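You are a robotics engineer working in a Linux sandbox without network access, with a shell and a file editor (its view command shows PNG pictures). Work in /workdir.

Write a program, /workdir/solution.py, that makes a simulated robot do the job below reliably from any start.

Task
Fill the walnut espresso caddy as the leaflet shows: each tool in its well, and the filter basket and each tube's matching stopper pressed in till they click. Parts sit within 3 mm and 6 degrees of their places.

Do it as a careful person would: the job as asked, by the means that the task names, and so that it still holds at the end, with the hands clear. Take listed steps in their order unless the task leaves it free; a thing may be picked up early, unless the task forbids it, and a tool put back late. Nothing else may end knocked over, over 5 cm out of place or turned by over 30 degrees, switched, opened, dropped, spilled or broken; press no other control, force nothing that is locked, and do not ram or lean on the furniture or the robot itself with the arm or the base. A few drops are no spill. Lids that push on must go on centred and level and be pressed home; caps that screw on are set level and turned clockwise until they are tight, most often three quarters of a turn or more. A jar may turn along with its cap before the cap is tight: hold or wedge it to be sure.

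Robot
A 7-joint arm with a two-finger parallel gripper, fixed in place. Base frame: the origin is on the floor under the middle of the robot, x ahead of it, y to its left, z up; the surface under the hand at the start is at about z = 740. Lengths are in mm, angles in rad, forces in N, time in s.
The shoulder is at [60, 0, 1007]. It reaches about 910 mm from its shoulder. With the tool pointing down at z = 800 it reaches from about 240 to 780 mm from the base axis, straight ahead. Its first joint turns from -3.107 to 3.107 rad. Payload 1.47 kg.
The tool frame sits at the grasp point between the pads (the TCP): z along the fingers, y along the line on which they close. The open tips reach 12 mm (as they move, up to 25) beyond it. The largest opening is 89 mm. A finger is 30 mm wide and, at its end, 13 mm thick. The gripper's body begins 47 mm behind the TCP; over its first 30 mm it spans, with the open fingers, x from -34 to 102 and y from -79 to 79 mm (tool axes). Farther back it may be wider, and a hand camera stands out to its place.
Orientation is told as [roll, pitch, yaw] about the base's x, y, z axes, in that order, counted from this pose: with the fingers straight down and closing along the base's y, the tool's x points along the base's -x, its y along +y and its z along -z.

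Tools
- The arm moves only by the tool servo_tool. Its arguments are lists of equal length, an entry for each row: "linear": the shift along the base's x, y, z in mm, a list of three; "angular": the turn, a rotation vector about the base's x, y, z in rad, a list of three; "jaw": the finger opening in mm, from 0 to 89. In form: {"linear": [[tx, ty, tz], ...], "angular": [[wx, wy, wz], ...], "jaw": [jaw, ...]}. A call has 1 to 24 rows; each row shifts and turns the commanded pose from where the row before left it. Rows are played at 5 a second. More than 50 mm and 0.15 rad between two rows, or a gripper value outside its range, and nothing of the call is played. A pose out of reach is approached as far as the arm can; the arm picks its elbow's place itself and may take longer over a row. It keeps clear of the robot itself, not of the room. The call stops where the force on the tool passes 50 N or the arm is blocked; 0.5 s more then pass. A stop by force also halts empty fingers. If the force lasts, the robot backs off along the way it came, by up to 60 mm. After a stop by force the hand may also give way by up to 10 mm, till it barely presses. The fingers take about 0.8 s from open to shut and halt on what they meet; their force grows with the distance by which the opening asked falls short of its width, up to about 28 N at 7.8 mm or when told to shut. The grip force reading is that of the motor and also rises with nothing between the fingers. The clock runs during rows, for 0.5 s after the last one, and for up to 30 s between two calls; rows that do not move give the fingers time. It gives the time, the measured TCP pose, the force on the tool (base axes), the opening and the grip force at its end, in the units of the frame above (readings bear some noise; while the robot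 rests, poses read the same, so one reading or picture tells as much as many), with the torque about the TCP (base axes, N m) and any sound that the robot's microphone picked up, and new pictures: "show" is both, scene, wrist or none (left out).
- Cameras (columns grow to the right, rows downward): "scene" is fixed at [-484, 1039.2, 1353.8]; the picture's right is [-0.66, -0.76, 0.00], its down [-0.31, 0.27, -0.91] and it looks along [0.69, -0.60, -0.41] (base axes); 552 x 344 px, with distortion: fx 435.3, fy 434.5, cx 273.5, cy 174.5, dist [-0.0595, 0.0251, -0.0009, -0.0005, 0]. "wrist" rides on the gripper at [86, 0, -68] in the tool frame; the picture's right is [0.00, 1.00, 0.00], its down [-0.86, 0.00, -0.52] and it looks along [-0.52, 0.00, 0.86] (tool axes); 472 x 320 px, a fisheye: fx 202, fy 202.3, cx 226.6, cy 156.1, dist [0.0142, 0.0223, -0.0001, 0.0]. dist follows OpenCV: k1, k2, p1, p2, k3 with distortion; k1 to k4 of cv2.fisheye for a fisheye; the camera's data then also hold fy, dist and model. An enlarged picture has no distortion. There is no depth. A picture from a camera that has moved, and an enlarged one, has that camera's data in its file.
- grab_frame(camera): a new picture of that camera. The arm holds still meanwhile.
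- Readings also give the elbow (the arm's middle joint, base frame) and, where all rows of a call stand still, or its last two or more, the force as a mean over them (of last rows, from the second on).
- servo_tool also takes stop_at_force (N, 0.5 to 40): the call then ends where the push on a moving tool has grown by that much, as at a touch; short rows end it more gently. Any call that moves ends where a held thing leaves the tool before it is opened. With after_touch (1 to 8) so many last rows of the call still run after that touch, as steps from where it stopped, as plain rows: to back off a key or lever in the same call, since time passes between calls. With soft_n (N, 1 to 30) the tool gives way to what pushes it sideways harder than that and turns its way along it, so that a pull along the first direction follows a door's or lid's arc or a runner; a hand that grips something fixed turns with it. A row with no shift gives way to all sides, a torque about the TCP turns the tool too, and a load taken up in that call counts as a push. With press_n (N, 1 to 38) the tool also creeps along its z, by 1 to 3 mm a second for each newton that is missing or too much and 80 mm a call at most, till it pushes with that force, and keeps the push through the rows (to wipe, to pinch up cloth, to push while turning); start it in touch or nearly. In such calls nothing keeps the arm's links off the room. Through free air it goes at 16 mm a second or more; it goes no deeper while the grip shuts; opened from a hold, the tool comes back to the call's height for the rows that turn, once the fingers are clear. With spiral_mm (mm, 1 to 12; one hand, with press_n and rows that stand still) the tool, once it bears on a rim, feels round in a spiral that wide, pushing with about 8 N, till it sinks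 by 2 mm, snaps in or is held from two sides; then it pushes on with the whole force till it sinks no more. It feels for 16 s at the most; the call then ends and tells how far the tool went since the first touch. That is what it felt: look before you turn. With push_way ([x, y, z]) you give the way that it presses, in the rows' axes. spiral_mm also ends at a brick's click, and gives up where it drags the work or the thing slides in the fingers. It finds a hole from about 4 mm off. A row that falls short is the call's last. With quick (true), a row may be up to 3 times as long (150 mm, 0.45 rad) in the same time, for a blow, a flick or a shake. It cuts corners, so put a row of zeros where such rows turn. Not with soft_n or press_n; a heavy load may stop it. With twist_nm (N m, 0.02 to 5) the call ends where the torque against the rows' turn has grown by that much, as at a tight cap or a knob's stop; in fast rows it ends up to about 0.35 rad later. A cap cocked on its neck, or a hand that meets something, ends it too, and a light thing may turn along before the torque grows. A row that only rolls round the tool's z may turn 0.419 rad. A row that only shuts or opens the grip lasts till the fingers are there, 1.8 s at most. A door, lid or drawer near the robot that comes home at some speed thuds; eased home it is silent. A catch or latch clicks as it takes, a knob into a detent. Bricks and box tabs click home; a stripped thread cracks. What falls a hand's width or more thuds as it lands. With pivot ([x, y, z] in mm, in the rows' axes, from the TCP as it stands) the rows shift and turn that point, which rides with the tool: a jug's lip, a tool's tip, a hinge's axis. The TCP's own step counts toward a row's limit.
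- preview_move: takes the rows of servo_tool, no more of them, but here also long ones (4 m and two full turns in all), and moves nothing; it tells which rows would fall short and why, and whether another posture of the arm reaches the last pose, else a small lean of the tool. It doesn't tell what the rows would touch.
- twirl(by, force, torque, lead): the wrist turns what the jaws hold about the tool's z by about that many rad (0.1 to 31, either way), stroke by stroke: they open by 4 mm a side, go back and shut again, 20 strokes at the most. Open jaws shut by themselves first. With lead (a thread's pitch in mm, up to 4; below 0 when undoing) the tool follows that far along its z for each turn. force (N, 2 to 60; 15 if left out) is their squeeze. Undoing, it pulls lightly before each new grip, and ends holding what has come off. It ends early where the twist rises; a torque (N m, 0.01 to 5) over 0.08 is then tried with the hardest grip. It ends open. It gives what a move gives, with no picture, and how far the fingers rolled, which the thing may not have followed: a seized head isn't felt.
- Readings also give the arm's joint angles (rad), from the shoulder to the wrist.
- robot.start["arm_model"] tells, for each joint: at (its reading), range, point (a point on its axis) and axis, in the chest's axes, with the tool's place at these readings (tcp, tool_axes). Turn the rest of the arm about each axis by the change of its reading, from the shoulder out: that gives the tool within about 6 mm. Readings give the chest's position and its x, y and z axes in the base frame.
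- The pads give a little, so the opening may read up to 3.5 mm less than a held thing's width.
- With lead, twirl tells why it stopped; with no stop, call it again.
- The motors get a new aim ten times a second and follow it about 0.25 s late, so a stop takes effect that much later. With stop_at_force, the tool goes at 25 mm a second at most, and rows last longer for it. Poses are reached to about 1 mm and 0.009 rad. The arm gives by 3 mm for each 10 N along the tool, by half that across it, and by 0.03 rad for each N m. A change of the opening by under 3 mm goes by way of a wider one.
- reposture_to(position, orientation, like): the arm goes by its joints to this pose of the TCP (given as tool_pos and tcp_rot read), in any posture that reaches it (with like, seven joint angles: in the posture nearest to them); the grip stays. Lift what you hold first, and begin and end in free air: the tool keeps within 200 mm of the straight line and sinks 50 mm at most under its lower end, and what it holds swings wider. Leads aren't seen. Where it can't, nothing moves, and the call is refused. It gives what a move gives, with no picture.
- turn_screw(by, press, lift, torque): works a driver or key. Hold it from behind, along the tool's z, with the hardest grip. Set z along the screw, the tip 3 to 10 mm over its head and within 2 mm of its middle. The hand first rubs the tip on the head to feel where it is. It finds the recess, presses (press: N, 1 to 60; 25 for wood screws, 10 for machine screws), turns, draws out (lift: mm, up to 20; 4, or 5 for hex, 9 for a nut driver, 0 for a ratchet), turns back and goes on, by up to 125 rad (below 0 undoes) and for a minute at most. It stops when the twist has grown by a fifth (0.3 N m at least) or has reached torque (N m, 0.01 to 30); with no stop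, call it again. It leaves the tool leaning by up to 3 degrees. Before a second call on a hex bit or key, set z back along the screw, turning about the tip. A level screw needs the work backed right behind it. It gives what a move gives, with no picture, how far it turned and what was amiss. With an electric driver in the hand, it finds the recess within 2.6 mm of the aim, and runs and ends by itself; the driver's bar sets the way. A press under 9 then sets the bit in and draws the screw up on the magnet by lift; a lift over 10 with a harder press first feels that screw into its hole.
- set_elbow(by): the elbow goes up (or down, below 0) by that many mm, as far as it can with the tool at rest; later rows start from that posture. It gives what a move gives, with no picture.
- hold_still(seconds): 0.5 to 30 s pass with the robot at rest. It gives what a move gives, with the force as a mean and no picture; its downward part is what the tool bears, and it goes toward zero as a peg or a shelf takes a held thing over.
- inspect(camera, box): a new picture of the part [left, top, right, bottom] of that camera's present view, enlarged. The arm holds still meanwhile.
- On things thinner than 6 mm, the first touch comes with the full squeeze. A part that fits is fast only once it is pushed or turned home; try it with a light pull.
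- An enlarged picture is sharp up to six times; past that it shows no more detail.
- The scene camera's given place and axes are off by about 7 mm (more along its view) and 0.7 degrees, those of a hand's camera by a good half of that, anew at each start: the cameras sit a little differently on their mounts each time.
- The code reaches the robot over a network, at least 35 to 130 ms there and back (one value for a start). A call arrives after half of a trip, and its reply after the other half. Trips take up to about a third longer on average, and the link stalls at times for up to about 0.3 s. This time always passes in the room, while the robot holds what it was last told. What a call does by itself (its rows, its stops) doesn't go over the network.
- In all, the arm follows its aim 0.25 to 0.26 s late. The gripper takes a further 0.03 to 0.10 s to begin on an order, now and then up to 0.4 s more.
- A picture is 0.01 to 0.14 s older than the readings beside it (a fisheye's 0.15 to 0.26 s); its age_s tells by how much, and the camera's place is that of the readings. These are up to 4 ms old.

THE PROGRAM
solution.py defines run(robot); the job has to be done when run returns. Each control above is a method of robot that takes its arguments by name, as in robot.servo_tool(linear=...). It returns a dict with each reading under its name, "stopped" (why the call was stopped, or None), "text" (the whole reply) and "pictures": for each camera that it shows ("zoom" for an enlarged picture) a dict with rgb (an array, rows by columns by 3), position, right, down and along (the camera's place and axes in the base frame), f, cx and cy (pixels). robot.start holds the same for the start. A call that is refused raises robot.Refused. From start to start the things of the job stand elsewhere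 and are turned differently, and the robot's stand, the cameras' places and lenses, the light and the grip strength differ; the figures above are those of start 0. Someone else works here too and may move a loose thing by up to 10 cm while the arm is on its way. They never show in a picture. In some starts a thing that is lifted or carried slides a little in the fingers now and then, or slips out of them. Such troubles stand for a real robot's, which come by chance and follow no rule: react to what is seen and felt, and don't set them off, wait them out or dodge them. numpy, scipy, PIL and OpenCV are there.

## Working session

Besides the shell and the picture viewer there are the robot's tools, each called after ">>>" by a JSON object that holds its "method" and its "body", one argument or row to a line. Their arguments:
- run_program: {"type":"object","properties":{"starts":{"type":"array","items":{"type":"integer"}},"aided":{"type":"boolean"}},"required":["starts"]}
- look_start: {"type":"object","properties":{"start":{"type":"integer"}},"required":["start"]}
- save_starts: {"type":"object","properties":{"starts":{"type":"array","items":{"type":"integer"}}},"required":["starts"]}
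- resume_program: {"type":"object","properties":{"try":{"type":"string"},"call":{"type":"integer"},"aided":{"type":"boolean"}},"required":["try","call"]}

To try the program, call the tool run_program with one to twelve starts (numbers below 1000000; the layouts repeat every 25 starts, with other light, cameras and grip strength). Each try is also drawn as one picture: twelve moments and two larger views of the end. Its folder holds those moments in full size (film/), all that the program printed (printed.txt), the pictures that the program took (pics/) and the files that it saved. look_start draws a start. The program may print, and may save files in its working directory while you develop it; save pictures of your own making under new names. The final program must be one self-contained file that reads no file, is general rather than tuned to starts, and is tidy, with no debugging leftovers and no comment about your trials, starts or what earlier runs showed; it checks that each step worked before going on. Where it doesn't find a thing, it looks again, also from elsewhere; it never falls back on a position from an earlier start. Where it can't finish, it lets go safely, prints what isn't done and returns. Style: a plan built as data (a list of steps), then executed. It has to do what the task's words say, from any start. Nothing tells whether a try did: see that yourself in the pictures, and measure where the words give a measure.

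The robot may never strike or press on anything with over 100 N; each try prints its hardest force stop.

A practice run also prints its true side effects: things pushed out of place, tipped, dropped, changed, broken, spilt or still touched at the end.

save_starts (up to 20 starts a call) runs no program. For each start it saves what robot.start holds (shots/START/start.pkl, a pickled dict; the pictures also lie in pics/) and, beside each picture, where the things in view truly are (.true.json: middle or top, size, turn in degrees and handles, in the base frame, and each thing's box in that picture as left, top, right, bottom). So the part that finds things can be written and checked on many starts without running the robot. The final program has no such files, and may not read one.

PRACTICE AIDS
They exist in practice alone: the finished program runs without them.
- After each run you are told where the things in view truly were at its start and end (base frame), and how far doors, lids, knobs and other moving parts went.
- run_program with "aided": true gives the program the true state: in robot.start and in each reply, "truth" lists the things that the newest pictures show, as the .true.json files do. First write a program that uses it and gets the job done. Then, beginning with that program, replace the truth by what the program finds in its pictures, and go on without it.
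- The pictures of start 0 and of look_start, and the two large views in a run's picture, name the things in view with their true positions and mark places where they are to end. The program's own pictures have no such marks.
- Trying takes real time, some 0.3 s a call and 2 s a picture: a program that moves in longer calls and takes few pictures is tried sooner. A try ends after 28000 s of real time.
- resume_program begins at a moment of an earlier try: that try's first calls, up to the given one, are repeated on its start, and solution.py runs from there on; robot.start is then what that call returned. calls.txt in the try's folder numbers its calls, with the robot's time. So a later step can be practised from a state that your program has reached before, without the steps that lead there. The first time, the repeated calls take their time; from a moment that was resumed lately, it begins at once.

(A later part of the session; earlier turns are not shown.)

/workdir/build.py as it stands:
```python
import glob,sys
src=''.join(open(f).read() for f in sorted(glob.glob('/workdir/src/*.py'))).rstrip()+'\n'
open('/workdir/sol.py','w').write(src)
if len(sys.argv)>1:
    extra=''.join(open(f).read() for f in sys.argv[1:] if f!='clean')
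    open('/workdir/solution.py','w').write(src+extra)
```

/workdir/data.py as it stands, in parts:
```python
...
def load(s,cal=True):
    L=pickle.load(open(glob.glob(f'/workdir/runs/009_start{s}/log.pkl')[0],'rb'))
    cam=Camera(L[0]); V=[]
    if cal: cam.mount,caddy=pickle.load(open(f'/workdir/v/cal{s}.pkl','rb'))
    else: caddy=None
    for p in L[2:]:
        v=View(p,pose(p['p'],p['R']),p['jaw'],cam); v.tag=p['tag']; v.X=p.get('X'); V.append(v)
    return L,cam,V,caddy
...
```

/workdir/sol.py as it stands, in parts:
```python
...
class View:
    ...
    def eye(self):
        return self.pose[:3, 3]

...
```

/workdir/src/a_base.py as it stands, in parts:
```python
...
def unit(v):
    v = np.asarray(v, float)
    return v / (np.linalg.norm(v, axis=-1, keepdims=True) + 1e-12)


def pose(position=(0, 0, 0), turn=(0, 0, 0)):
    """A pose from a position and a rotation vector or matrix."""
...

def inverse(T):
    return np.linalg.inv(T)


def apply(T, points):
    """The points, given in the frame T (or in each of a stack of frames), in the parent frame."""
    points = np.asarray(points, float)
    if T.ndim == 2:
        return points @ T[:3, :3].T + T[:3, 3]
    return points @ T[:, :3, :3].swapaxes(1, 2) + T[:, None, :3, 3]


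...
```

```bash
cd /workdir; cat e3.py; echo ------; cat xlib.py; echo ------; cat p2.py; echo -----; cat data.py ov.py show.py; echo ----; cat t8.py
```

```text
class Kin:
    def __init__(s,m):
        s.at=np.array(m['at']); s.pt=np.array(m['point'])+[0,0,1007]; s.ax=np.array(m['axis']); s.ax/=np.linalg.norm(s.ax,axis=1)[:,None]
        s.tcp=np.array(m['tcp'])+[0,0,1007]; s.R=np.array(m['tool_axes']).T; s.rng=np.array(m['range'])
    def fk(s,q):
        R=np.eye(3); t=np.zeros(3); P=[];A=[]
        E=Rot.from_rotvec(s.ax*(q-s.at)[:,None]).as_matrix()
        for i in range(7):
            P.append(R@s.pt[i]+t); A.append(R@s.ax[i]); t=t+R@(s.pt[i]-E[i]@s.pt[i]); R=R@E[i]
        return R@s.tcp+t,R@s.R,np.array(P),np.array(A)
    def ik(s,p,R):
        f=frame(p,R); q=np.array([f[0],0.2,0,1.7,0,1.3,np.pi-f[5]])
        for i in range(60):
            x,Q,P,A=s.fk(q); e=np.r_[(p-x)/300,Rot.from_matrix(R@Q.T).as_rotvec()]
            J=np.r_[np.cross(A,x-P).T/300,A.T]
            J=np.r_[J,[[0,0,0.05,0,0,0,0]]]; e7=np.r_[e,-0.05*q[2]*(i<40)]
            d=np.linalg.solve(J.T@J+1e-4*np.eye(7),J.T@e7); q=q+d*min(1,0.4/abs(d).max())
        return q,np.linalg.norm(e)
def euler(R): return list(Rot.from_matrix(R@R0).as_euler('xyz'))
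------
import numpy as np, cv2, pickle, time
from scipy.spatial.transform import Rotation as Rot
R0=np.diag([-1.,1,-1])
def rv(v): return Rot.from_rotvec(v).as_matrix()
def Rz(a): return rv([0,0,a])
class Arm:
    def __init__(s,robot):
        s.r=robot; s.take(robot.start); s.jaw=89.; s.log=[]
        w=robot.start['pictures']['wrist']; s.w={k:v for k,v in w.items() if k!='rgb'}
        s.mR=s.R.T@np.array([w['right'],w['down'],w['along']]).T; s.mp=s.R.T@(w['position']-s.p)
    def take(s,r):
        s.last=r; s.p=np.array(r['tool_pos'],float); s.R=Rot.from_euler('xyz',r['tcp_rot']).as_matrix()@R0
        return r
    def go(s,p,R=None,jaw=None,step=40,astep=0.13,**k):
        R=s.R if R is None else R
        if jaw is not None: s.jaw=jaw
        d=np.array(p,float)-s.p; w=Rot.from_matrix(R@s.R.T).as_rotvec()
        n=int(max(1,np.ceil(np.linalg.norm(d)/step),np.ceil(np.linalg.norm(w)/astep)))
        m=n
        while m>0:
            c=min(m,24); m-=c
            r=s.take(s.r.servo_tool(linear=[list(d/n)]*c,angular=[list(w/n)]*c,jaw=[s.jaw]*c,**k))
            if r['stopped']: print('STOP',r['stopped']); break
        return r
    def fish(s,X):
        c=(np.atleast_2d(X)-(s.p+s.R@s.mp))@(s.R@s.mR)
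        rr=np.hypot(c[:,0],c[:,1])+1e-9; t=np.arctan2(rr,c[:,2]); k=s.w['dist']
        td=t*(1+k[0]*t**2+k[1]*t**4+k[2]*t**6+k[3]*t**8)
        return np.c_[s.w['cx']+s.w['f']*td*c[:,0]/rr,s.w['cy']+s.w['fy']*td*c[:,1]/rr]
    def keep(s,tag,r,cam):
        p=dict(r['pictures'][cam]); p.update(tag=tag,p=s.p.copy(),R=s.R.copy(),truth=r.get('truth'),q=s.last.get('joint angles'),jaw=s.last['grip_width'])
        s.log.append(p); return p
    def zoom(s,tag,X,half):
        u=s.fish(X)[0]; h=half/np.linalg.norm(np.array(X)-(s.p+s.R@s.mp))*202
        b=[max(0,u[0]-h),max(0,u[1]-h),min(472,u[0]+h),min(320,u[1]+h)]
        return s.keep(tag,s.r.inspect(camera='wrist',box=[int(round(x)) for x in b]),'zoom')
    def szoom(s,tag,X,half):
        c=s.r.start['pictures']['scene']; d=np.array(X)-c['position']; x,y,z=d@c['right'],d@c['down'],d@c['along']
        u=np.array([x,y])/z; u=u*(1+c['dist'][0]*(u@u))*c['f']+[c['cx'],c['cy']]; h=half/z*c['f']
        b=[max(0,u[0]-1.5*h),max(0,u[1]-h),min(552,u[0]+1.5*h),min(344,u[1]+h)]
        return s.keep(tag,s.r.inspect(camera='scene',box=[int(round(x)) for x in b]),'zoom')
    def save(s,n='log.pkl'): pickle.dump(s.log,open(n,'wb'))
------
def run(robot):
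    a=Arm.__new__(Arm); a.r=robot; a.take(robot.hold_still(seconds=0.5)); a.jaw=46; a.log=[]
    def info(tag,r): print('  ',tag,a.p,'F',r['wrist_force'],r.get('mean force'),'w',r['grip_width'],(r['stopped'] or '')[:60],r.get('heard'),r['clock'])
    def truth():
        r=robot.inspect(camera='wrist',box=[130,100,330,300]); print([(t['name'],t['centre'],t['tilt'],t['foot_top_z']) for t in r['truth'] if 'filter' in t['name']])
    G=np.array([490.9,55.4,0]); R=a.R
    info('over',a.go(G+[0,0,807+fingertip(46)+12],R)); truth()
    info('touch',a.go(a.p-[0,0,20],R,step=2,stop_at_force=3)); print('tip',a.p[2]-fingertip(46))
    for f in (5,10,15,20,25,30,36):
        r=a.take(robot.servo_tool(linear=[[0,0,0]]*6,angular=[[0,0,0]]*6,jaw=[46]*6,press_n=f)); info('press %d'%f,r)
        if r.get('heard'): print(r['text']); break
    r=a.take(robot.servo_tool(linear=[[0,0,5]]*8,angular=[[0,0,0]]*8,jaw=[46]*8)); info('up',r); truth()
-----
import subprocess,sys; subprocess.run([sys.executable,'/workdir/build.py'])
import pickle,glob,time,os
from sol import *
from show import sheet
np.set_printoptions(suppress=True,linewidth=170,precision=2)
TR=pickle.load(open('/workdir/TR.pkl','rb'))
STARTS=[100,102,103,105,109,112,116,117,118,120,123,124]
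def load(s,cal=True):
    L=pickle.load(open(glob.glob(f'/workdir/runs/009_start{s}/log.pkl')[0],'rb'))
    cam=Camera(L[0]); V=[]
    if cal: cam.mount,caddy=pickle.load(open(f'/workdir/v/cal{s}.pkl','rb'))
    else: caddy=None
    for p in L[2:]:
        v=View(p,pose(p['p'],p['R']),p['jaw'],cam); v.tag=p['tag']; v.X=p.get('X'); V.append(v)
    return L,cam,V,caddy
def pinhole(p,cam,tool,f=130,n=472):
    u,v=np.meshgrid(np.arange(n),np.arange(n)); x=(u-n/2+.5)/f; y=(v-n*0.5+.5)/f; r=np.hypot(x,y)+1e-9; t=np.arctan(r); k=p['dist']
    td=t*(1+k[0]*t**2+k[1]*t**4+k[2]*t**6)
    im=cv2.remap(p['rgb'],(p['cx']+p['f']*td*x/r).astype('f4'),(p['cy']+p['fy']*td*y/r).astype('f4'),cv2.INTER_LINEAR,borderMode=cv2.BORDER_REPLICATE)
    return View(dict(rgb=im,f=f,cx=n/2,cy=n/2),tool,89,cam)
from data import *
NAMES={'red bean tube':'red tube','teal bean tube':'teal tube','yellow bean tube':'yellow tube','red tube stopper':'red stopper','teal tube stopper':'teal stopper','yellow tube stopper':'yellow stopper','basket brush':'brush','black dosing cup':'cup','shot glass':'glass','coffee tamper':'tamper','copper coffee leveller':'leveller','filter basket':'basket','portafilter':'portafilter'}
def draw(v,shape,T,im=None,k=2,col=(0,255,0)):
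    if im is None: im=cv2.resize(np.clip(255*(v.rgb/255)**0.7,0,255).astype('u1'),None,fx=k,fy=k,interpolation=cv2.INTER_CUBIC)
    P,_=shape.outline(T,v.eye)
    for u in (v.project(P)+0.5)*k-0.5:
        if abs(u).max()<5000: cv2.circle(im,(int(round(u[0])),int(round(u[1]))),1,col,-1)
    return im
def rect(v,T,n,side=0):
    # picture on the plane through the axis facing the eye, 6 px/mm
    a=T[:3,2]; o=T[:3,3]; e=v.eye-o; x=unit(np.cross(e,a))
    u,z=np.meshgrid(np.arange(-35,35,1/6),np.arange(n,-10,-1/6)); return v.sample(v.rgb,o+u[...,None]*x+z[...,None]*a)
import sys,pickle,cv2,numpy as np
def sheet(ims,cols,out,scale=1.0,tags=None):
    H=max(i.shape[0] for i in ims); W=max(i.shape[1] for i in ims); T=[]
    for k,i in enumerate(ims):
        c=np.zeros((H,W,3),np.uint8); c[:i.shape[0],:i.shape[1]]=i[:,:,::-1]
        if scale!=1: c=cv2.resize(c,None,fx=scale,fy=scale,interpolation=cv2.INTER_CUBIC if scale>1 else cv2.INTER_AREA)
        if tags: cv2.putText(c,str(tags[k]),(3,14),0,0.45,(0,255,255),1)
        T.append(c)
    while len(T)%cols: T.append(T[0]*0)
    cv2.imwrite(out,np.vstack([np.hstack(T[i:i+cols]) for i in range(0,len(T),cols)]))
if __name__=='__main__':
    L=pickle.load(open(sys.argv[1],'rb')); idx=eval(sys.argv[2])
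    sheet([L[i]['rgb'] for i in idx],int(sys.argv[3]),sys.argv[4],float(sys.argv[5]) if len(sys.argv)>5 else 1,[f"{i} {L[i]['tag']} f{L[i]['f']:.0f}" for i in idx])
----
from ov import *
ALL=pickle.load(open('v/all.pkl','rb'))
for s in eval(sys.argv[1]):
    L,cam,V,C=load(s); V=[v for v in V if v.tag in('cal','survey')]; cam.white=board_colour(V,C).astype('f4'); t=time.time()
    lf,cl=find_scenery(V,C); f=lambda T: None if T is None else ((inverse(C)@T)[:2,3].round(),round(np.degrees(np.arctan2(*(inverse(C)@T)[1::-1,0]))))
    print('START',s,f(lf),f(cl),round(time.time()-t,1))
    E=Evidence(V,C,[caddy_block(C)]+[apply(T,sh.hull) for T,sh in((lf,LEAFLET),(cl,CLOTH)) if T is not None]); out=[]
    for n in SEARCH_ORDER:
        sh=SHAPES[n]; R=search(E,sh,C,((-560,480),(-150,400)),3,3)
        g=[min(gap(sh,r.pose,T) for m,T in ALL[s] if m==n) for r in R]
        if not R or g[0]>5 or R[0].merit<0.65 or any(r.merit>0.55 and x>30 for r,x in zip(R,g)):
            print('  %-15s'%n,' | '.join('%5.1f c%.2f e%.2f'%(x,r.colour,r.edges) for x,r in zip(g,R)))
        if R and R[0].merit>0.6: E.explain([apply(R[0].pose,sh.hull)])
    print(round(time.time()-t,1))
```

View /workdir/start0/pics/000_scene.png

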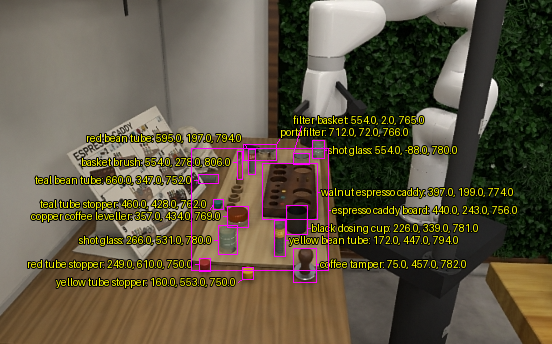

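```bash
cd /workdir; cat p1.py | head -90; echo; cat e2.py | head -40; echo; cat tr2.py; python3 - <<'E'
import pickle
TR=pickle.load(open('TR.pkl','rb'))
print(type(TR)); k=list(TR)[0] if isinstance(TR,dict) else 0; print(TR[k] if len(str(TR[k]))<2500 else str(TR[k])[:2500])
E
```

```text
def run(robot):
    a=Arm(robot); K=Kin(robot.start['arm_model'])
    b=[t for t in robot.start['truth'] if 'brush' in t['name']][0]
    Rc=Rz(np.radians(b['yaw'])); C=np.array(b['centre'])-Rc@[55,167,0]; C[2]=0
    W=lambda x,y,z: C+Rc@[x,y,z]
    def goto(p,R):
        q,e=K.ik(p,R)
        a.take(robot.reposture_to(position=list(p),orientation=euler(R),like=list(q)))
        a.take(robot.hold_still(seconds=0.5))
    cam=Camera(robot.start['pictures']['wrist']); V=[]; T={}
    for c,psi,X in [((-110,-40,1060),1.6,0),((110,-40,1060),4.6,0),((100,60,1060),2.2,0),((-130,120,1060),4.2,0),((-300,60,1090),3.14,-300),((250,60,1090),3.14,250)]:
        p,R=viewpose(W(*c),W(X,0 if X==0 else 60,781),psi); goto(p,R); v=a.zoom('cal',W(X,0 if X==0 else 60,781),160 if X==0 else 220)
        V.append(View(v,pose(a.p,a.R),89,cam))
        for t in v['truth']: T[(t['name'],tuple(t['centre']))]=t
    CC,sup=fit_caddy(V,pose((*C[:2],782),UP*np.radians(b['yaw'])),[12,8,5,3,2,1.5,1.5],True)
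    print('caddy',CC[:3,3]-C,sup); off=CC[:3,3]-C; off[2]=0
    pickle.dump((cam.mount,CC),open('cal.pkl','wb'))
    T=list(T.values())
    def find(n):
        t=[t for t in T if n in t['name']][0]; T.remove(t); return t
    def info(tag,r): print('  ',tag,'p',(Rc.T@(a.p-CC[:3,3])).round(1),'F',r['wrist_force'],'M',r['moment'],'w',r['grip_width'],r['finger_force'],r['stopped'],{k:r[k] for k in r if k not in robot.start and k not in('stopped','text')})
    yaw=np.radians(b['yaw'])
    def orient(p,yw,mod=np.pi):
        az=np.arctan2(p[1],p[0]-60); psi=(yw-az)%mod
        psi=min([psi+k*mod for k in range(-1,3)],key=lambda x:abs(x-np.pi)); return Rz(az+psi)@R0
    jobs=[('red bean','red',85,25,70,0),('teal bean','teal',85,25,70,0),('red tube st','red',21,27,11,0),('teal tube st','teal',21,27,11,0),('brush','brush',108,14,50,0),('cup','cup',58,53,35,0),('glass','inner glass',56,42,35,0),('glass','outer glass',56,42,35,0),
      ('tamper','tamper',74,30,50,0),('leveller','leveller',34,57,22,0),('portaf','portafilter',34,22,0,0),('basket','portafilter',26,59,18,0)]
    for n,w,h,d,tipz,_ in jobs:
        t=find(n); print(n,t); X=np.array(t['centre'])+off; X[2]-=0.8; foot=X[2]-h/2
        tip=fingertip(d); G=apply(CC,[*WELLS[w][:2],0]); R=orient(G,yaw); Rp=R
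        if 'bean' in n: tipz=45
        p=np.r_[X[:2],foot+tipz+tip]; low=tipz+tip
        if 'porta' in n:
            ang=np.radians(t['yaw']); e=np.array([np.cos(ang),np.sin(ang),0]); print('dir',e)
            goto(X+[0,0,200],orient(X,ang)); a.zoom('porta',X,110)
            e=-e
            Rp=orient(X,ang); p=X+e*5+[0,0,12]; head=X-e*53.5
            G=G+Rc@[-58.5,0,0]; R=Rz(yaw-ang)@Rp; low=p[2]-752
        a.go(a.p,jaw=min(d+24,89)); goto(p+[0,0,130],Rp); info('down',a.go(p,Rp,stop_at_force=8))
        info('shut',a.go(a.p,Rp,jaw=0)); info('lift',a.go(a.p+[0,0,1000-a.p[2]],Rp)); a.take(robot.hold_still(seconds=0.5)); info('hold',a.last)
        a.zoom('held '+n,a.p+a.R[:,2]*(low-h/2),h/2+15)
        top=low+(85-20 if ' st' in n else 25 if 'basket' in n else 0)
        goto(G+[0,0,max(top+60,170)],R); a.go(G+[0,0,top+8],R); a.take(robot.hold_still(seconds=0.5)); a.zoom('over '+n,G+[0,0,top-low],45); info('over',a.last)
        r=a.go(a.p-[0,0,45],R,step=3,stop_at_force=5); info('touch',r); print('   foot',round(a.p[2]-low-CC[2,3],1))
        if ' st' in n or 'basket' in n:
            for f in (8,14,20,28,36):
                r=a.take(robot.servo_tool(linear=[[0,0,0]]*6,angular=[[0,0,0]]*6,jaw=[0]*6,press_n=f)); info('press %d'%f,r)
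                if 'click' in r['text']: print(r['text']); break
        else:
            r=a.take(robot.servo_tool(linear=[[0,0,0]]*6,angular=[[0,0,0]]*6,jaw=[0]*6,press_n=10,spiral_mm=3)); info('spiral',r); print(r['text'][:500]); print('   foot',round(a.p[2]-low-CC[2,3],1))
        info('open',a.go(a.p,R,jaw=d+12)); a.go(a.p+[0,0,1000-a.p[2]],R); a.take(robot.hold_still(seconds=0.5))
        v=a.zoom('done '+n,G,70); print([(t['centre'],t['tilt']) for t in v['truth'] if n in t['name']],G.round(1))
        a.save()

S=np.array([60.,0,1007])
def frame(p,R):
    az=np.arctan2(p[1],p[0]-60); Q=Rz(-az)@R@R0; z=Q[:,2]
    ax=np.cross([0,0,1],z); t=ax/(np.linalg.norm(ax)+1e-12)*np.arctan2(np.linalg.norm(ax),z[2])
    M=rv(-t)@Q; psi=np.arctan2(M[1,0],M[0,0])%(2*np.pi)
    return np.r_[az,np.hypot(p[0]-60,p[1]),p[2],t[:2],psi]
def unframe(f):
    return np.array([60+f[1]*np.cos(f[0]),f[1]*np.sin(f[0]),f[2]]),Rz(f[0])@rv([f[3],f[4],0])@Rz(f[5])@R0
def swing(a,p,R,jaw=None):
    if jaw is not None: a.jaw=jaw
    f0,f1=frame(a.p,a.R),frame(p,R)
    q7=a.last['joint angles'][6]; f0[5]+=2*np.pi*np.round((np.pi-q7-f0[5])/(2*np.pi))
    n=1
    while 1:
        P=[unframe(f0+(f1-f0)*k/n) for k in range(n+1)]
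        lin=[P[k+1][0]-P[k][0] for k in range(n)]; ang=[Rot.from_matrix(P[k+1][1]@P[k][1].T).as_rotvec() for k in range(n)]
        if max(map(np.linalg.norm,lin))<45 and max(map(np.linalg.norm,ang))<0.14: break
        n+=1
    for i in range(0,n,24):
        r=a.take(a.r.servo_tool(linear=[list(x) for x in lin[i:i+24]],angular=[list(x) for x in ang[i:i+24]],jaw=[a.jaw]*len(lin[i:i+24])))
        if r['stopped']: print('STOP',r['stopped']); break
    print('err',np.round(a.p-p,1),Rot.from_matrix(a.R@R.T).as_rotvec().round(3),'psi %.2f'%f1[5],r['joint angles'],r['elbow'],'wd %.0f'%wdist(p,R))
    return r
def wdist(p,R):
    z=R[:,2]; d=p-247*z-S; h=d@z; return np.hypot(h,np.linalg.norm(d-h*z)-76)
def viewpose(cam,X,psi):
    d=(X-cam)/np.linalg.norm(X-cam); e=np.array([-np.sin(.33),0,np.cos(.33)])
    best=None
    for roll in np.arange(0,6.28,0.05):
        x=np.cross(d,[0,1,0.]); x/=np.linalg.norm(x); B=np.c_[x,np.cross(d,x),d]@Rz(roll)@rv([0,.33,0])
        p=cam-B@[86,0,-68]; c=abs(frame(p,B)[5]-psi)
        if best is None or c<best[0]: best=(c,p,B)
    return best[1:]

import json,numpy as np,pickle
from xlib import Rz
TR={}
for s in range(25):
    T={}
    for cam in ['scene','wrist']:
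        for t in json.load(open(f'shots/{s}/pics/000_{cam}.true.json'))['things']:
            T[(t['name'],tuple(t['centre']))]=t
    T=list(T.values()); b=[t for t in T if 'brush' in t['name']][0]
    yaw=np.radians(b['yaw']); R=Rz(yaw); C=np.array(b['centre'])-R@[55,167,0]; C[2]=0
    TR[s]=dict(C=C,yaw=yaw,things=T)
    c=[t for t in T if 'walnut' in t['name']]
    out=[]
    for t in T:
        q=R.T@(np.array(t['centre'])-C); t['q']=q
        if t['tilt']>8 or 'leaflet' in t['name']: out.append(f"{t['name'].replace('bean ','').replace('coffee ','').replace('tube stopper','stop')}({q[0]:.0f},{q[1]:.0f},{q[2]:.0f}) t{t['tilt']} y{t['yaw']-b['yaw']:.0f} r{np.hypot(t['centre'][0]-60,t['centre'][1]):.0f}")
    print(s,C[:2].round(),c[0]['centre'][:2] if c else '',' | '.join(out))
Q=np.array([t['q'] for s in TR for t in TR[s]['things'] if 'leaflet' not in t['name']]); print(Q.min(0),Q.max(0))
pickle.dump(TR,open('TR.pkl','wb'))
<class 'dict'>
{'C': array([397.02229458, 198.80404051,   0.        ]), 'yaw': np.float64(-0.7853981633974483), 'things': [{'name': 'yellow bean tube', 'centre': [172.0, 447.0, 794.0], 'size': [25.0, 25.0, 85.0], 'yaw': -52.0, 'tilt': 0, 'foot_top_z': [752.0, 837.0], 'box': [271, 111, 297, 143], 'q': array([-334.61583643,   16.38625561,  794.        ])}, {'name': 'red bean tube', 'centre': [595.0, 197.0, 794.0], 'size': [25.0, 25.0, 85.0], 'yaw': -5.0, 'tilt': 0, 'foot_top_z': [752.0, 837.0], 'box': [166, 245, 183, 273], 'q': array([141.2670273 , 138.71572875, 794.        ])}, {'name': 'teal bean tube', 'centre': [660.0, 347.0, 752.0], 'size': [25.0, 25.0, 85.0], 'yaw': 134.0, 'tilt': 90, 'foot_top_z': [736.0, 769.0], 'box': [214, 252, 236, 267], 'q': array([ 81.1629509 , 290.74368671, 752.        ])}, {'name': 'basket brush', 'centre': [554.0, 278.0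, 806.0], 'size': [14.0, 14.0, 108.0], 'yaw': -45.0, 'tilt': 0, 'foot_top_z': [752.0, 860.0], 'box': [193, 244, 205, 275], 'q': array([ 55., 167., 806.])}, {'name': 'black dosing cup', 'centre': [226.0, 339.0, 781.0], 'size': [53.0, 53.0, 58.0], 'yaw': 5.0, 'tilt': 0, 'foot_top_z': [752.0, 810.0], 'box': [202, 129, 234, 170], 'q': array([-220.06453788,  -21.79751058,  781.        ])}, {'name': 'shot glass', 'centre': [266.0, 531.0, 780.0], 'size': [42.0, 42.0, 56.0], 'yaw': 178.0, 'tilt': 0, 'foot_top_z': [752.0, 808.0], 'box': [299, 151, 328, 183], 'q': array([-327.54476862,  142.25126266,  780.        ])}, {'name': 'shot glass', 'centre': [554.0, -88.0, 780.0], 'size': [42.0, 42.0, 56.0], 'yaw': 137.0, 'tilt': 0, 'foot_top_z': [752.0, 808.0], 'box': [82, 225, 104, 250], 'q': array([313.80108191, -91.80108191, 780.        ])}, {'name': 'coffee tamper', 'centre': [75.0, 457.0, 782.0], 'size': [51.0, 51.0, 74.0], 'yaw': 102.0, 'tilt': 16, 'foot_top_z': [737.0, 827.0], 'box': [268, 52, 313, 84], 'q': array([-410.27626202,  -45.13203436,  782.        ])}, {'name': 'copper coffee leveller', 'centre': [357.0, 434.0, 769.0], 'size': [57.0, 57.0, 34.0], 'yaw': -33.0, 'tilt': 0, 'foot_top_z': [752.0, 786.0], 'box': [249, 183, 276, 211], 'q': array([-194.60869376,  138.00862197,  769.        ])}, {'name': 'portafilter', 'centre': [712.0, 72.0, 766.0], 'size': [168.0, 70.0, 34.0], 'yaw': -179.0, 'tilt': 6, 'foot_top_z': [741.0, 791.0], 'box': [147, 254, 158, 277], 'q': array([312.38686835, 133.0588745 , 766.        ])}, {'name': 'yellow tube stopper', 'centre': [160.0, 553.0, 750.0], 'size': [27.0, 27.0, 21.0], 'yaw': 159.0, 'tilt': 0,
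```

```bash
cd /workdir; python3 tr2.py | sed 's/leaflet/LF/g' | cut -c1-420
```

```text
0 [397. 199.] [397.0, 199.0] teal tube(81,291,752) t90 y179 r693 | tamper(-410,-45,782) t16 y147 r457
1 [503. 164.] [503.0, 164.0] 
2 [538. 199.] [538.0, 199.0] black dosing cup(-405,195,775) t17 y129 r705 | tamper(-448,-39,760) t99 y-93 r506 | filter basket(236,-107,762) t25 y15 r571
3 [503. 164.] [503.0, 164.0] yellow tube(-253,278,752) t90 y0 r709 | black dosing cup(-399,91,776) t20 y100 r557 | shot glass(-407,202,773) t18 y110 r665 | shot glass(88,280,761) t90 y178 r764 | red stop(-248,-127,753) t90 y1 r306
4 [467. 128.]  red tube(-213,281,752) t90 y181 r659
5 [ 371. -290.] [371.0, -290.0] black dosing cup(-319,-115,776) t22 y203 r198 | copper leveller(-207,-110,766) t21 y-1 r217 | yellow stop(-197,233,753) t71 y189 r552 | teal stop(-391,4,752) t9 y260 r331
6 [397. 270.] [397.0, 270.0] black dosing cup(-410,69,774) t15 y-114 r616
7 [432. 164.] [432.0, 164.0] red stop(-390,222,752) t9 y67 r648
8 [397. 199.] [397.0, 199.0] shot glass(-404,-1,773) t20 y123 r487
9 [467. 128.] [468.0, 128.0] red tube(-107,260,774) t54 y-99 r644 | shot glass(109,278,761) t90 y2 r724 | espresso caddy LF(-280,373,873) t0 y-1 r756
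10 [503. 234.]  copper leveller(-395,-67,765) t19 y-32 r480
11 [467. 270.] [468.0, 270.0] 
12 [432. 305.] [432.0, 305.0] shot glass(-126,277,761) t90 y182 r760 | copper leveller(-398,102,764) t17 y21 r678 | yellow stop(35,233,752) t9 y26 r717
13 [ 371. -240.] [371.0, -240.0] 
14 [ 371. -140.] [371.0, -140.0] teal tube(42,279,753) t90 y181 r617
15 [503.  93.] [503.0, 93.0] tamper(-408,219,782) t16 y14 r619 | copper leveller(-410,-44,763) t13 y20 r372
16 [538. 128.] [538.0, 128.0] teal tube(-72,262,765) t71 y25 r713 | shot glass(-405,-11,773) t20 y49 r446 | tamper(-447,-96,761) t99 y99 r388 | filter basket(294,-107,762) t24 y-128 r630
17 [432. 164.] [432.0, 164.0] shot glass(-407,-25,773) t16 y137 r439 | tamper(-342,285,760) t99 y217 r692
18 [467. 199.] [468.0, 199.0] shot glass(-188,-119,774) t22 y-4 r312 | shot glass(-151,271,765) t79 y173 r699
19 [467. 270.] [468.0, 270.0] red tube(36,270,752) t90 y0 r760 | copper leveller(-407,-47,763) t14 y65 r531
20 [397. 270.] [397.0, 270.0] yellow tube(-315,272,752) t90 y-2 r751 | black dosing cup(-402,70,775) t18 y10 r613 | tamper(-113,262,760) t99 y152 r695 | copper leveller(-402,-27,764) t15 y217 r536 | portafilter(281,-102,763) t12 y14 r463
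21 [397. 270.] [397.0, 270.0] shot glass(-179,285,761) t90 y185 r726
22 [467. 128.] [468.0, 128.0] black dosing cup(-402,185,775) t18 y73 r599 | tamper(-453,-65,760) t99 y-46 r404 | teal stop(-277,-109,752) t9 y9 r281
23 [503. 164.] [503.0, 164.0] black dosing cup(-176,236,777) t26 y-84 r666 | shot glass(-335,-120,774) t22 y-104 r338
24 [432. 305.] [432.0, 305.0] black dosing cup(-408,23,774) t15 y76 r618 | copper leveller(-405,206,763) t14 y-135 r772 | yellow stop(-63,-125,753) t90 y181 r354 | red stop(-329,244,753) t66 y200 r776
[-452.70266889 -127.15642097  750.        ] [375.31937188 290.74368671 806.        ]
```

```bash
cd /workdir; df -h . | tail -1; ls runs | tail -5; ls runs/010_start7 runs/010_start7/pics | head -20; head -5 runs/010_start7/calls.txt | cut -c1-200; grep -A7 -E "^(tamper|portaf)" runs/010_start7/printed.txt | cut -c1-220; cat e4r.py | head -40; python3 - <<'E'
import pickle,numpy as np
s=pickle.load(open('/workdir/shots/0/start.pkl','rb'))
print({k:v for k,v in s['arm_model'].items()}); print([k for k in s])
E
```

```text
/dev/vda        252G  1.9G   80G   3% /
009_start120
009_start123
009_start124
010_start7
011_start7
runs/010_start7:
cal.pkl
calls.txt
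film
film.png
log.pkl
pics
printed.txt
solution.py

runs/010_start7/pics:
000_scene.json
000_scene.png
000_wrist.json
000_wrist.png
004_zoom.json
004_zoom.png
008_zoom.json
008_zoom.png
012_zoom.json
1 6.5 s reposture_to
2 7.6 s hold_still
3 7.7 s inspect
4 13.6 s reposture_to
5 14.7 s hold_still
tamper {'name': 'coffee tamper', 'centre': [411.0, 445.0, 789.0], 'size': [51.0, 51.0, 74.0], 'yaw': 35.0, 'tilt': 0, 'foot_top_z': [752.0, 825.0]}
   down p [-213.4  183.5   44.3] F [0.5, -0.3, 0.5] M [0.05, 0.02, -0.03] w 54.0 0.0 None {"joints allow a turn about the tool's z of": [1.92, -5.236]}
   shut p [-213.4  183.7   44.3] F [0.1, 0.3, -0.1] M [0.0, 0.01, -0.01] w 33.5 27.9 None {"joints allow a turn about the tool's z of": [1.92, -5.236]}
   lift p [-213.1  183.4  219.2] F [-0.6, 0.3, -2.2] M [-0.01, 0.04, -0.01] w 33.5 28.4 None {"joints allow a turn about the tool's z of": [1.396, -4.887]}
   hold p [-213.1  183.6  219.2] F [0.8, -0.1, -2.4] M [0.01, 0.03, -0.02] w 33.5 28.0 None {'mean force': [0.16, 0.03, -2.02]}
   over p [-124.1  -33.9   82.9] F [0.1, 0.0, -1.7] M [0.0, 0.04, 0.01] w 33.5 27.4 None {'mean force': [-0.03, -0.18, -1.61]}
STOP stopped in row 5: the force on the tool changed by as much as was asked; the commanded pose now lies on the row's line, as far along as the tool got
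   touch p [-124.3  -34.3   74. ] F [0.4, 1.0, 0.2] M [-0.02, -0.06, 0.02] w 33.5 28.3 stopped in row 5: the force on the tool changed by as much as was asked; the commanded pose now lies on the row's line, as far along 
--
portaf {'name': 'portafilter', 'centre': [706.0, -43.0, 766.0], 'size': [168.0, 70.0, 34.0], 'yaw': -32.0, 'tilt': 6, 'foot_top_z': [741.0, 792.0]}
dir [ 0.8480481  -0.52991926  0.        ]
   down p [335.6  45.8  -5.2] F [0.8, -0.6, 0.1] M [0.01, 0.01, -0.04] w 46.0 0.0 None {"joints allow a turn about the tool's z of": [2.967, -4.014]}
   shut p [334.9  45.8  -3.6] F [-1.9, 0.4, 3.8] M [-0.16, -0.06, -0.06] w 22.5 27.5 None {"joints allow a turn about the tool's z of": [2.967, -4.014]}
   lift p [334.   45.4 215.7] F [-0.3, -1.3, -3.4] M [-0.01, -0.03, 0.03] w 22.5 28.3 None {"joints allow a turn about the tool's z of": [2.793, -3.84]}
   hold p [334.9  45.6 217.6] F [-0.2, 0.2, -2.2] M [-0.01, -0.01, -0.02] w 22.5 28.1 None {'mean force': [0.14, 0.16, -2.73]}
   over p [ 58.8 -33.3  33.3] F [1.0, 0.3, -3.3] M [-0.01, -0.02, 0.01] w 22.5 28.1 None {'mean force': [-0.02, 0.12, -3.06]}
STOP stopped in row 4: the force on the tool changed by as much as was asked; the commanded pose now lies on the row's line, as far along as the tool got
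def run(robot):
    a=Arm(robot); K=Kin(robot.start['arm_model'])
    b=[t for t in robot.start['truth'] if 'brush' in t['name']][0]
    Rc=Rz(np.radians(b['yaw'])); C=np.array(b['centre'])-Rc@[55,167,0]; C[2]=0
    W=lambda x,y,z: C+Rc@[x,y,z]
    rng=np.random.default_rng(int(abs(robot.start['pictures']['scene']['position'][0])))
    a.keep('start',robot.start,'wrist'); a.keep('scene',robot.start,'scene')
    def goto(p,R):
        q,e=K.ik(p,R)
        try: a.take(robot.reposture_to(position=list(p),orientation=euler(R),like=list(q)))
        except robot.Refused as ex: print('refused',ex,p.round(),q.round(2),wdist(p,R)); return False
        a.take(robot.hold_still(seconds=0.5)); return True
    for cam,psi in [((-110,-40,1060),1.6),((110,-40,1060),4.6),((100,60,1060),2.2),((-130,120,1060),4.2)]:
        p,R=viewpose(W(*cam),W(0,0,781),psi)
        if goto(p,R): a.zoom('cal',W(0,0,781),160)
    T={}
    for x,y in [(-350,170),(-350,0),(-180,0),(-180,170),(-10,170),(-10,0),(150,0),(150,170),(290,170),(290,0)]:
        X=W(x,40+y*0.55,752); cam=W(x,y,1090)
        for k in range(20):
            p,R=viewpose(cam,X,np.pi)
            if wdist(p,R)<635: break
            cam[:2]-=15*(cam[:2]-S[:2])/np.linalg.norm(cam[:2]-S[:2])
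        if goto(p,R):
            v=a.zoom('survey',X,195)
            for t in v['truth']: T[(t['name'],tuple(t['centre']))]=t
    a.save()
    for t in T.values():
        if 'caddy' in t['name'] or 'tilt' not in t: continue
        if t['tilt']<5 and 'porta' not in t['name'] and rng.random()>0.25: continue
        X=np.array(t['centre']); az=np.arctan2(X[1],X[0]-60)
        for psi in (np.pi-1.1,np.pi+1.1):
            for tilt in np.arange(0,0.9,0.05):
                R=Rz(az)@rv([0,-tilt,0])@Rz(psi)@R0; p=X-R[:,2]*140
                if wdist(p,R)<635: break
            if goto(p,R): v=a.zoom(t['name'],X,max(t['size'])*0.5+25); v['X']=X
    a.save()
{'at': [1.35874, -0.39567, -0.00716, 2.22355, -0.00297, 1.31371, -1.78896], 'range': [[-3.05433, 3.05433], [-2.02458, 2.05949], [-3.05433, 3.05433], [-0.05236, 3.15905], [-3.05433, 3.05433], [-1.65806, 3.10669], [-3.05433, 3.05433]], 'point': [[60.0, 0.0, 0.0], [60.0, 0.0, 0.0], [36.2, -110.4, 270.4], [46.8, -63.1, 290.6], [122.9, 279.5, 278.5], [122.9, 279.5, 278.5], [139.3, 353.7, 181.5]], 'axis': [[0.0, 0.0, 1.0], [-0.9776, 0.2104, 0.0], [-0.0811, -0.3768, 0.9227], [-0.9762, 0.2168, 0.0027], [0.209, 0.9443, -0.2543], [-0.9764, 0.2161, -0.0001], [0.0001, 0.0, -1.0]], 'slides': [False, False, False, False, False, False, False], 'tcp': [139.3, 353.7, 31.7], 'tool_axes': [[-1.0, -0.0002, -0.0001], [-0.0002, 1.0, 0.0], [0.0001, 0.0, -1.0]]}
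['stopped', 'text', 'clock', 'tool_pos', 'tcp_rot', 'wrist_force', 'moment', 'grip_width', 'finger_force', 'joint angles', 'elbow', 'chest position', 'chest axes', 'pictures', 'arm_model']
```

```bash
cd /workdir; cat > src/h_arm.py <<'E'
# ---------------------------------------------------------------------------------------------------- the arm

DOWNWARD = np.diag([-1.0, 1.0, -1.0])
JAW_OPEN = 89


class Trouble(Exception):
    """A step did not go as planned."""


class Chain:
    """The arm's kinematics, with the upper arm unrolled so that the elbow stays up. It works on stacks of postures."""

    def __init__(self, start):
        model, chest = start["arm_model"], pose(start["chest position"], np.transpose(start["chest axes"]))
        self.reference, self.limits = np.array(model["at"]), np.array(model["range"])
        self.points, self.axes = apply(chest, model["point"]), unit(model["axis"]) @ chest[:3, :3].T
        self.tool = chest @ pose(model["tcp"], np.transpose(model["tool_axes"]))
        self.shoulder = self.points[1]

    def forward(self, joints):
        """The tool's poses, and a point on each joint's axis with its direction."""
        frames, points, axes = np.tile(np.eye(4), (len(joints), 1, 1)), [], []
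        for point, axis, by in zip(self.points, self.axes, (joints - self.reference).T):
            points.append(frames[:, :3, :3] @ point + frames[:, :3, 3])
            axes.append(frames[:, :3, :3] @ axis)
            turns = Rotation.from_rotvec(np.outer(by, axis)).as_matrix()
            frames = frames @ poses(point - turns @ point, turns)
        return frames @ self.tool, np.stack(points, 1), np.stack(axes, 1)

    def solve(self, tools):
        """The postures for a stack of tool poses, and how awkward each is: infinite where it is out of reach."""
        bearing = np.arctan2(*(tools[:, 1::-1, 3] - self.shoulder[1::-1]).T)
        roll = np.arctan2(tools[:, 1, 0] + tools[:, 0, 1], tools[:, 0, 0] - tools[:, 1, 1])
        joints = np.tile([0, 0.2, 0, 1.7, 0, 1.3, 0], (len(tools), 1))
        joints[:, 0], joints[:, 6] = bearing, bearing - roll
        moving = [0, 1, 3, 4, 5, 6]
        for _ in range(14):
            reached, points, axes = self.forward(joints)
            turn = Rotation.from_matrix(tools[:, :3, :3] @ reached[:, :3, :3].swapaxes(1, 2)).as_rotvec()
            error = np.c_[(tools - reached)[:, :3, 3] / 300, turn]
            rates = np.concatenate([np.cross(axes, reached[:, None, :3, 3] - points) / 300, axes], 2)[:, moving]
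            step = np.linalg.solve(rates @ rates.swapaxes(1, 2) + 2e-4 * np.eye(6), rates @ error[..., None])[..., 0]
            joints[:, moving] += step / np.maximum(abs(step).max(1, keepdims=True) / 0.5, 1)
        joints[:, 6] = (joints[:, 6] + np.pi) % (2 * np.pi) - np.pi
        room = np.minimum(joints - self.limits[:, 0], self.limits[:, 1] - joints).min(1)
        agility = np.linalg.svd(rates, compute_uv=False)[:, -1]
        fine = (abs(error).max(1) < 1e-3) & (room > 0.1) & (agility > 0.06) & (joints[:, 5] > 0.15)
        return joints, np.where(fine, (0.1 / agility) ** 2 + 0.1 / room + 0.05 * joints[:, 4] ** 2, np.inf)
E
python3 - <<'E'
import re
s=open('/workdir/src/a_base.py').read()
s=s.replace('''def inverse(T):''','''def poses(positions, turns):
    """A stack of poses from positions and a stack of rotation matrices."""
    stack = np.tile(np.eye(4), (len(turns), 1, 1))
    stack[:, :3, :3], stack[:, :3, 3] = turns, positions
    return stack


def inverse(T):''')
open('/workdir/src/a_base.py','w').write(s)
E
cat > k1.py <<'E'
from data import *
st=pickle.load(open('shots/0/start.pkl','rb')); K=Chain(st)
def T(r,z,tilt,side,psi): return pose((60+r,0,z),Rotation.from_rotvec([side,0,0]).as_matrix()@Rotation.from_rotvec([0,-tilt,0]).as_matrix()@Rotation.from_rotvec([0,0,psi]).as_matrix()@DOWNWARD)
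def rep(L):
    A=np.array([T(*l) for l in L]); q,c=K.solve(A); R,P,X=K.forward(q)
    for l,qq,cc,p,x,r in zip(L,q,c,P,X,R):
        J=np.c_[np.cross(x,r[:3,3]-p)/300,x][[0,1,3,4,5,6]]
        print(l,qq,'cost %.2f'%cc,'sig %.3f'%np.linalg.svd(J)[1][-1],'wd %.0f'%np.linalg.norm(p[5]-p[1]))
rep([(r,770,0,0,3) for r in (170,200,300,400,600,680,700,710,720,725)])
rep([(400,850,t,0,2) for t in (-1,-.7,.3,.5,.6,.7,.9)]+[(400,850,0,s,p) for s,p in ((.8,1.5),(1,4.7),(0,.3),(0,6))]+[(760,770,t,0,3) for t in (.1,.2,.3,.5,.7,.9)]+[(r,770,-.75,0,2) for r in (250,400,500,520,540)]+[(r,770,0,.75,2) for r in (220,300,600,660,690)])
t=time.time(); K.solve(np.array([T(400,800,0,0,3)]*1000)); print(time.time()-t)
E
python3 k1.py
```

```text
(170, 770, 0, 0, 3) [-0.   -0.76  0.    3.3   0.    0.6   0.14] cost inf sig 0.175 wd 94
(200, 770, 0, 0, 3) [-0.   -0.52  0.    3.19  0.    0.47  0.14] cost inf sig 0.260 wd 124
(300, 770, 0, 0, 3) [-0.   -0.1   0.    2.86  0.    0.39  0.14] cost 0.48 sig 0.258 wd 224
(400, 770, 0, 0, 3) [-0.    0.17  0.    2.51 -0.    0.47  0.14] cost 0.26 sig 0.304 wd 324
(600, 770, 0, 0, 3) [-0.    0.68  0.    1.67 -0.    0.79  0.14] cost 0.15 sig 0.349 wd 524
(680, 770, 0, 0, 3) [-0.    0.97  0.    1.15 -0.    1.02  0.14] cost 0.28 sig 0.230 wd 604
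(700, 770, 0, 0, 3) [-0.    1.08  0.    0.96 -0.    1.11  0.14] cost 0.42 sig 0.176 wd 624
(710, 770, 0, 0, 3) [-0.    1.14  0.    0.83 -0.    1.17  0.14] cost 0.63 sig 0.139 wd 634
(720, 770, 0, 0, 3) [-0.    1.25  0.    0.65 -0.    1.25  0.14] cost 1.67 sig 0.081 wd 644
(725, 770, 0, 0, 3) [-0.    1.38  0.    0.4  -0.    1.36  0.14] cost inf sig 0.000 wd 649
(400, 850, -1, 0, 2) [-0.    0.77  0.    1.41 -0.    1.96  1.14] cost 0.18 sig 0.331 wd 568
(400, 850, -0.7, 0, 2) [-0.    0.49  0.    1.75 -0.    1.6   1.14] cost 0.14 sig 0.391 wd 507
(400, 850, 0.3, 0, 2) [-0.   -0.18  0.    2.73  0.    0.29  1.14] cost 0.49 sig 0.196 wd 261
(400, 850, 0.5, 0, 2) [-0.   -0.19  0.    2.88  0.   -0.05  1.14] cost inf sig 0.041 wd 216
(400, 850, 0.6, 0, 2) [-0.   -0.16  0.    2.94 -0.   -0.24  1.14] cost inf sig 0.039 wd 198
(400, 850, 0.7, 0, 2) [-0.   -0.09  0.    2.99 -0.   -0.46  1.14] cost inf sig 0.114 wd 184
(400, 850, 0.9, 0, 2) [-0.    0.15  0.    3.03 -0.   -0.94  1.14] cost inf sig 0.228 wd 171
(400, 850, 0, 0.8, 1.5) [-0.37  0.18  0.    2.29  0.81  1.17  0.75] cost 0.19 sig 0.465 wd 382
(400, 850, 0, 1, 4.7) [-0.45  0.3   0.    2.22  0.89  1.34 -2.56] cost 0.29 sig 0.470 wd 400
(400, 850, 0, 0, 0.3) [-0.   -0.05  0.    2.46 -0.    0.72  2.84] cost 0.53 sig 0.412 wd 336
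(400, 850, 0, 0, 6) [-0.   -0.05  0.    2.46 -0.    0.72 -2.86] cost 0.57 sig 0.412 wd 336
(760, 770, 0.1, 0, 3) [-0.    1.62  0.   -0.02 -0.    1.44  0.14] cost inf sig 0.149 wd 634
(760, 770, 0.2, 0, 3) [-0.    1.2   0.    0.79 -0.    0.95  0.14] cost 0.69 sig 0.132 wd 636
(760, 770, 0.3, 0, 3) [-0.    1.08  0.    1.05 -0.    0.71  0.14] cost 0.31 sig 0.217 wd 615
(760, 770, 0.5, 0, 3) [-0.    0.98  0.    1.35  0.    0.32  0.14] cost 0.31 sig 0.215 wd 578
(760, 770, 0.7, 0, 3) [-0.    0.96  0.    1.51  0.   -0.03  0.14] cost inf sig 0.026 wd 551
(760, 770, 0.9, 0, 3) [-0.    1.01  0.    1.59 -0.   -0.36  0.14] cost inf sig 0.138 wd 539
(250, 770, -0.75, 0, 2) [-0.    0.3   0.    2.37 -0.    1.23  1.14] cost 0.17 sig 0.482 wd 363
(400, 770, -0.75, 0, 2) [-0.    0.68  0.    1.73 -0.    1.49  1.14] cost 0.14 sig 0.376 wd 513
(500, 770, -0.75, 0, 2) [-0.    1.03  0.    1.07 -0.    1.78  1.14] cost 0.31 sig 0.215 wd 613
(520, 770, -0.75, 0, 2) [-0.    1.16  0.    0.85 -0.    1.88  1.14] cost 0.56 sig 0.148 wd 633
(540, 770, -0.75, 0, 2) [-0.    1.54  0.    0.15 -0.    2.2   1.14] cost inf sig 0.089 wd 644
(220, 770, 0, 0.75, 2) [-0.54 -0.02  0.    2.85  0.81  0.94 -0.09] cost 0.41 sig 0.403 wd 227
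(300, 770, 0, 0.75, 2) [-0.41  0.15  0.    2.62  0.88  0.95 -0.01] cost 0.27 sig 0.447 wd 293
(600, 770, 0, 0.75, 2) [-0.24  0.85  0.    1.47  0.8   1.18  0.45] cost 0.21 sig 0.324 wd 558
(660, 770, 0, 0.75, 2) [-0.23  1.07  0.    1.08  0.76  1.3   0.58] cost 0.33 sig 0.223 wd 612
(690, 770, 0, 0.75, 2) [-0.23  1.26  0.    0.75  0.74  1.4   0.68] cost 0.81 sig 0.123 wd 639
0.4117701053619385
```

```bash
cd /workdir; cat t10.py; cat par.sh; cat runs/010_start7/pics/004_zoom.json | head -c 900; echo; grep -n "heard\|snap" runs/010_start7/printed.txt runs/011_start7/printed.txt | cut -c1-330 | head -6; grep "spiral" runs/010_start7/printed.txt | cut -c1-420 | head -5
```

```text
from ov import *
O=pickle.load(open('v/close.pkl','rb')); M={}
for s in eval(sys.argv[1]):
    L,cam,V,C=load(s); S=[v for v in V if v.tag in('cal','survey')]; cam.white=board_colour(S,C).astype('f4'); lf,cl=find_scenery(S,C); t=time.time(); k=0
    for (s2,i),(n,T,idx) in O.items():
        if s2!=s: continue
        sh=SHAPES[n]; E=Evidence([V[k] for k in idx],C,[caddy_block(C),apply(lf,LEAFLET.hull),apply(cl,CLOTH.hull)]); k+=1
        q=apply(inverse(C)@T,sh.patch); R=search(E,sh,C,((q[0]-40,q[0]+40),(q[1]-40,q[1]+40)),2,4)
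        g=[gap(sh,r.pose,T) for r in R]; M.setdefault(n.split()[-1],[]).append((R[0].colour,R[0].edges))
        if g[0]>1.5 or any(r.merit>R[0].merit-0.05 and x>4 for r,x in zip(R,g)): print(s,i,'%-15s'%n,round(np.degrees(angle(T[:3,2],UP))),' | '.join('%5.1f c%.2f e%.2f'%(x,r.colour,r.edges) for x,r in zip(g[:4],R)))
    print(s,round((time.time()-t)/k,1))
for n,m in M.items(): print(n,np.min(m,0),np.median(m,0))
export OMP_NUM_THREADS=1 OPENBLAS_NUM_THREADS=1
python3 $1 "$2[::2]" > v/o1.txt 2>&1 & sleep 2; python3 $1 "$2[1::2]" > v/o2.txt 2>&1; wait; cat v/o1.txt v/o2.txt
{"position": [325.3, 214.3, 1058.9], "right": [-0.6799, -0.7221, -0.1277], "down": [-0.7039, 0.6915, -0.1624], "along": [0.2055, -0.0205, -0.9784], "f": 330.5, "cx": 237.4, "cy": 339.8, "age_s": 0.183}
runs/010_start7/printed.txt:66:   press 14 p [-136.3   46.4   89. ] F [-2.9, -1.7, 13.9] M [0.01, 0.18, -0.02] w 27.2 28.1 None {'mean force': [-3.0, -1.17, 12.88], "joints allow a turn about the tool's z of": [1.396, -4.538], 'heard': 'snap'}
runs/010_start7/printed.txt:85:   press 36 p [-95.6  46.9  73.9] F [-5.2, -2.4, 22.0] M [-0.2, 0.4, -0.05] w 26.8 27.6 None {'mean force': [-7.81, -1.51, 26.36], "joints allow a turn about the tool's z of": [1.571, -4.363], 'heard': 'snap'}
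runs/011_start7/printed.txt:9:   press 20 [492.1  55.3 827.7] F [-6.2, -1.6, 21.3] [-3.57, -0.72, 13.27] w 48.2  snap 530.0
runs/011_start7/printed.txt:23:heard: snap
   spiral p [-135.1   41.9   44.9] F [8.2, 3.4, 7.4] M [0.15, -0.31, 0.02] w 24.9 27.9 None {'mean force': [1.39, -0.81, 7.27], "joints allow a turn about the tool's z of": [1.571, -4.538], 'the tool went since the first touch': [-2.8, -2.1, 0.4]}
   spiral p [-94.   41.3  45.7] F [-0.5, 0.1, 0.8] M [-0.03, 0.03, -0.02] w 24.9 27.9 stopped in row 6: it sank and bears again, or is held from two sides; the commanded pose is now the measured one {'mean force': [-2.32, -1.55, 5.94], "joints allow a turn about the tool's z of": [1.571, -4.363], 'the tool went since the first touch': [-1.1, -3.1, 0.3], 'stopped in row 6': 'it sank and bears again, or is held from tw
   spiral p [-16.8  39.3  51.6] F [-0.4, 0.2, 1.0] M [-0.05, 0.03, -0.02] w 14.1 28.2 stopped in row 6: it sank and bears again, or is held from two sides; the commanded pose is now the measured one {'mean force': [-2.0, -0.62, 5.02], "joints allow a turn about the tool's z of": [1.745, -4.363], 'the tool went since the first touch': [-0.6, -0.4, -23.3], 'stopped in row 6': 'it sank and bears again, or is held from t
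   spiral p [27.6 39.3 35.8] F [-0.3, 0.8, 0.5] M [-0.03, 0.0, 0.0] w 52.8 27.8 stopped in row 6: it sank and bears again, or is held from two sides; the commanded pose is now the measured one {'mean force': [-1.56, 0.05, 3.93], "joints allow a turn about the tool's z of": [1.92, -4.363], 'the tool went since the first touch': [-1.2, -0.2, -18.9], 'stopped in row 6': 'it sank and bears again, or is held from two side
   spiral p [85.8 39.6 43.3] F [-1.7, 1.7, 5.9] M [0.09, 0.17, 0.01] w 42.0 27.1 None {'mean force': [-1.53, -0.46, 6.85], "joints allow a turn about the tool's z of": [2.094, -4.712], 'the tool went since the first touch': [0.2, -0.7, 0.0]}
```

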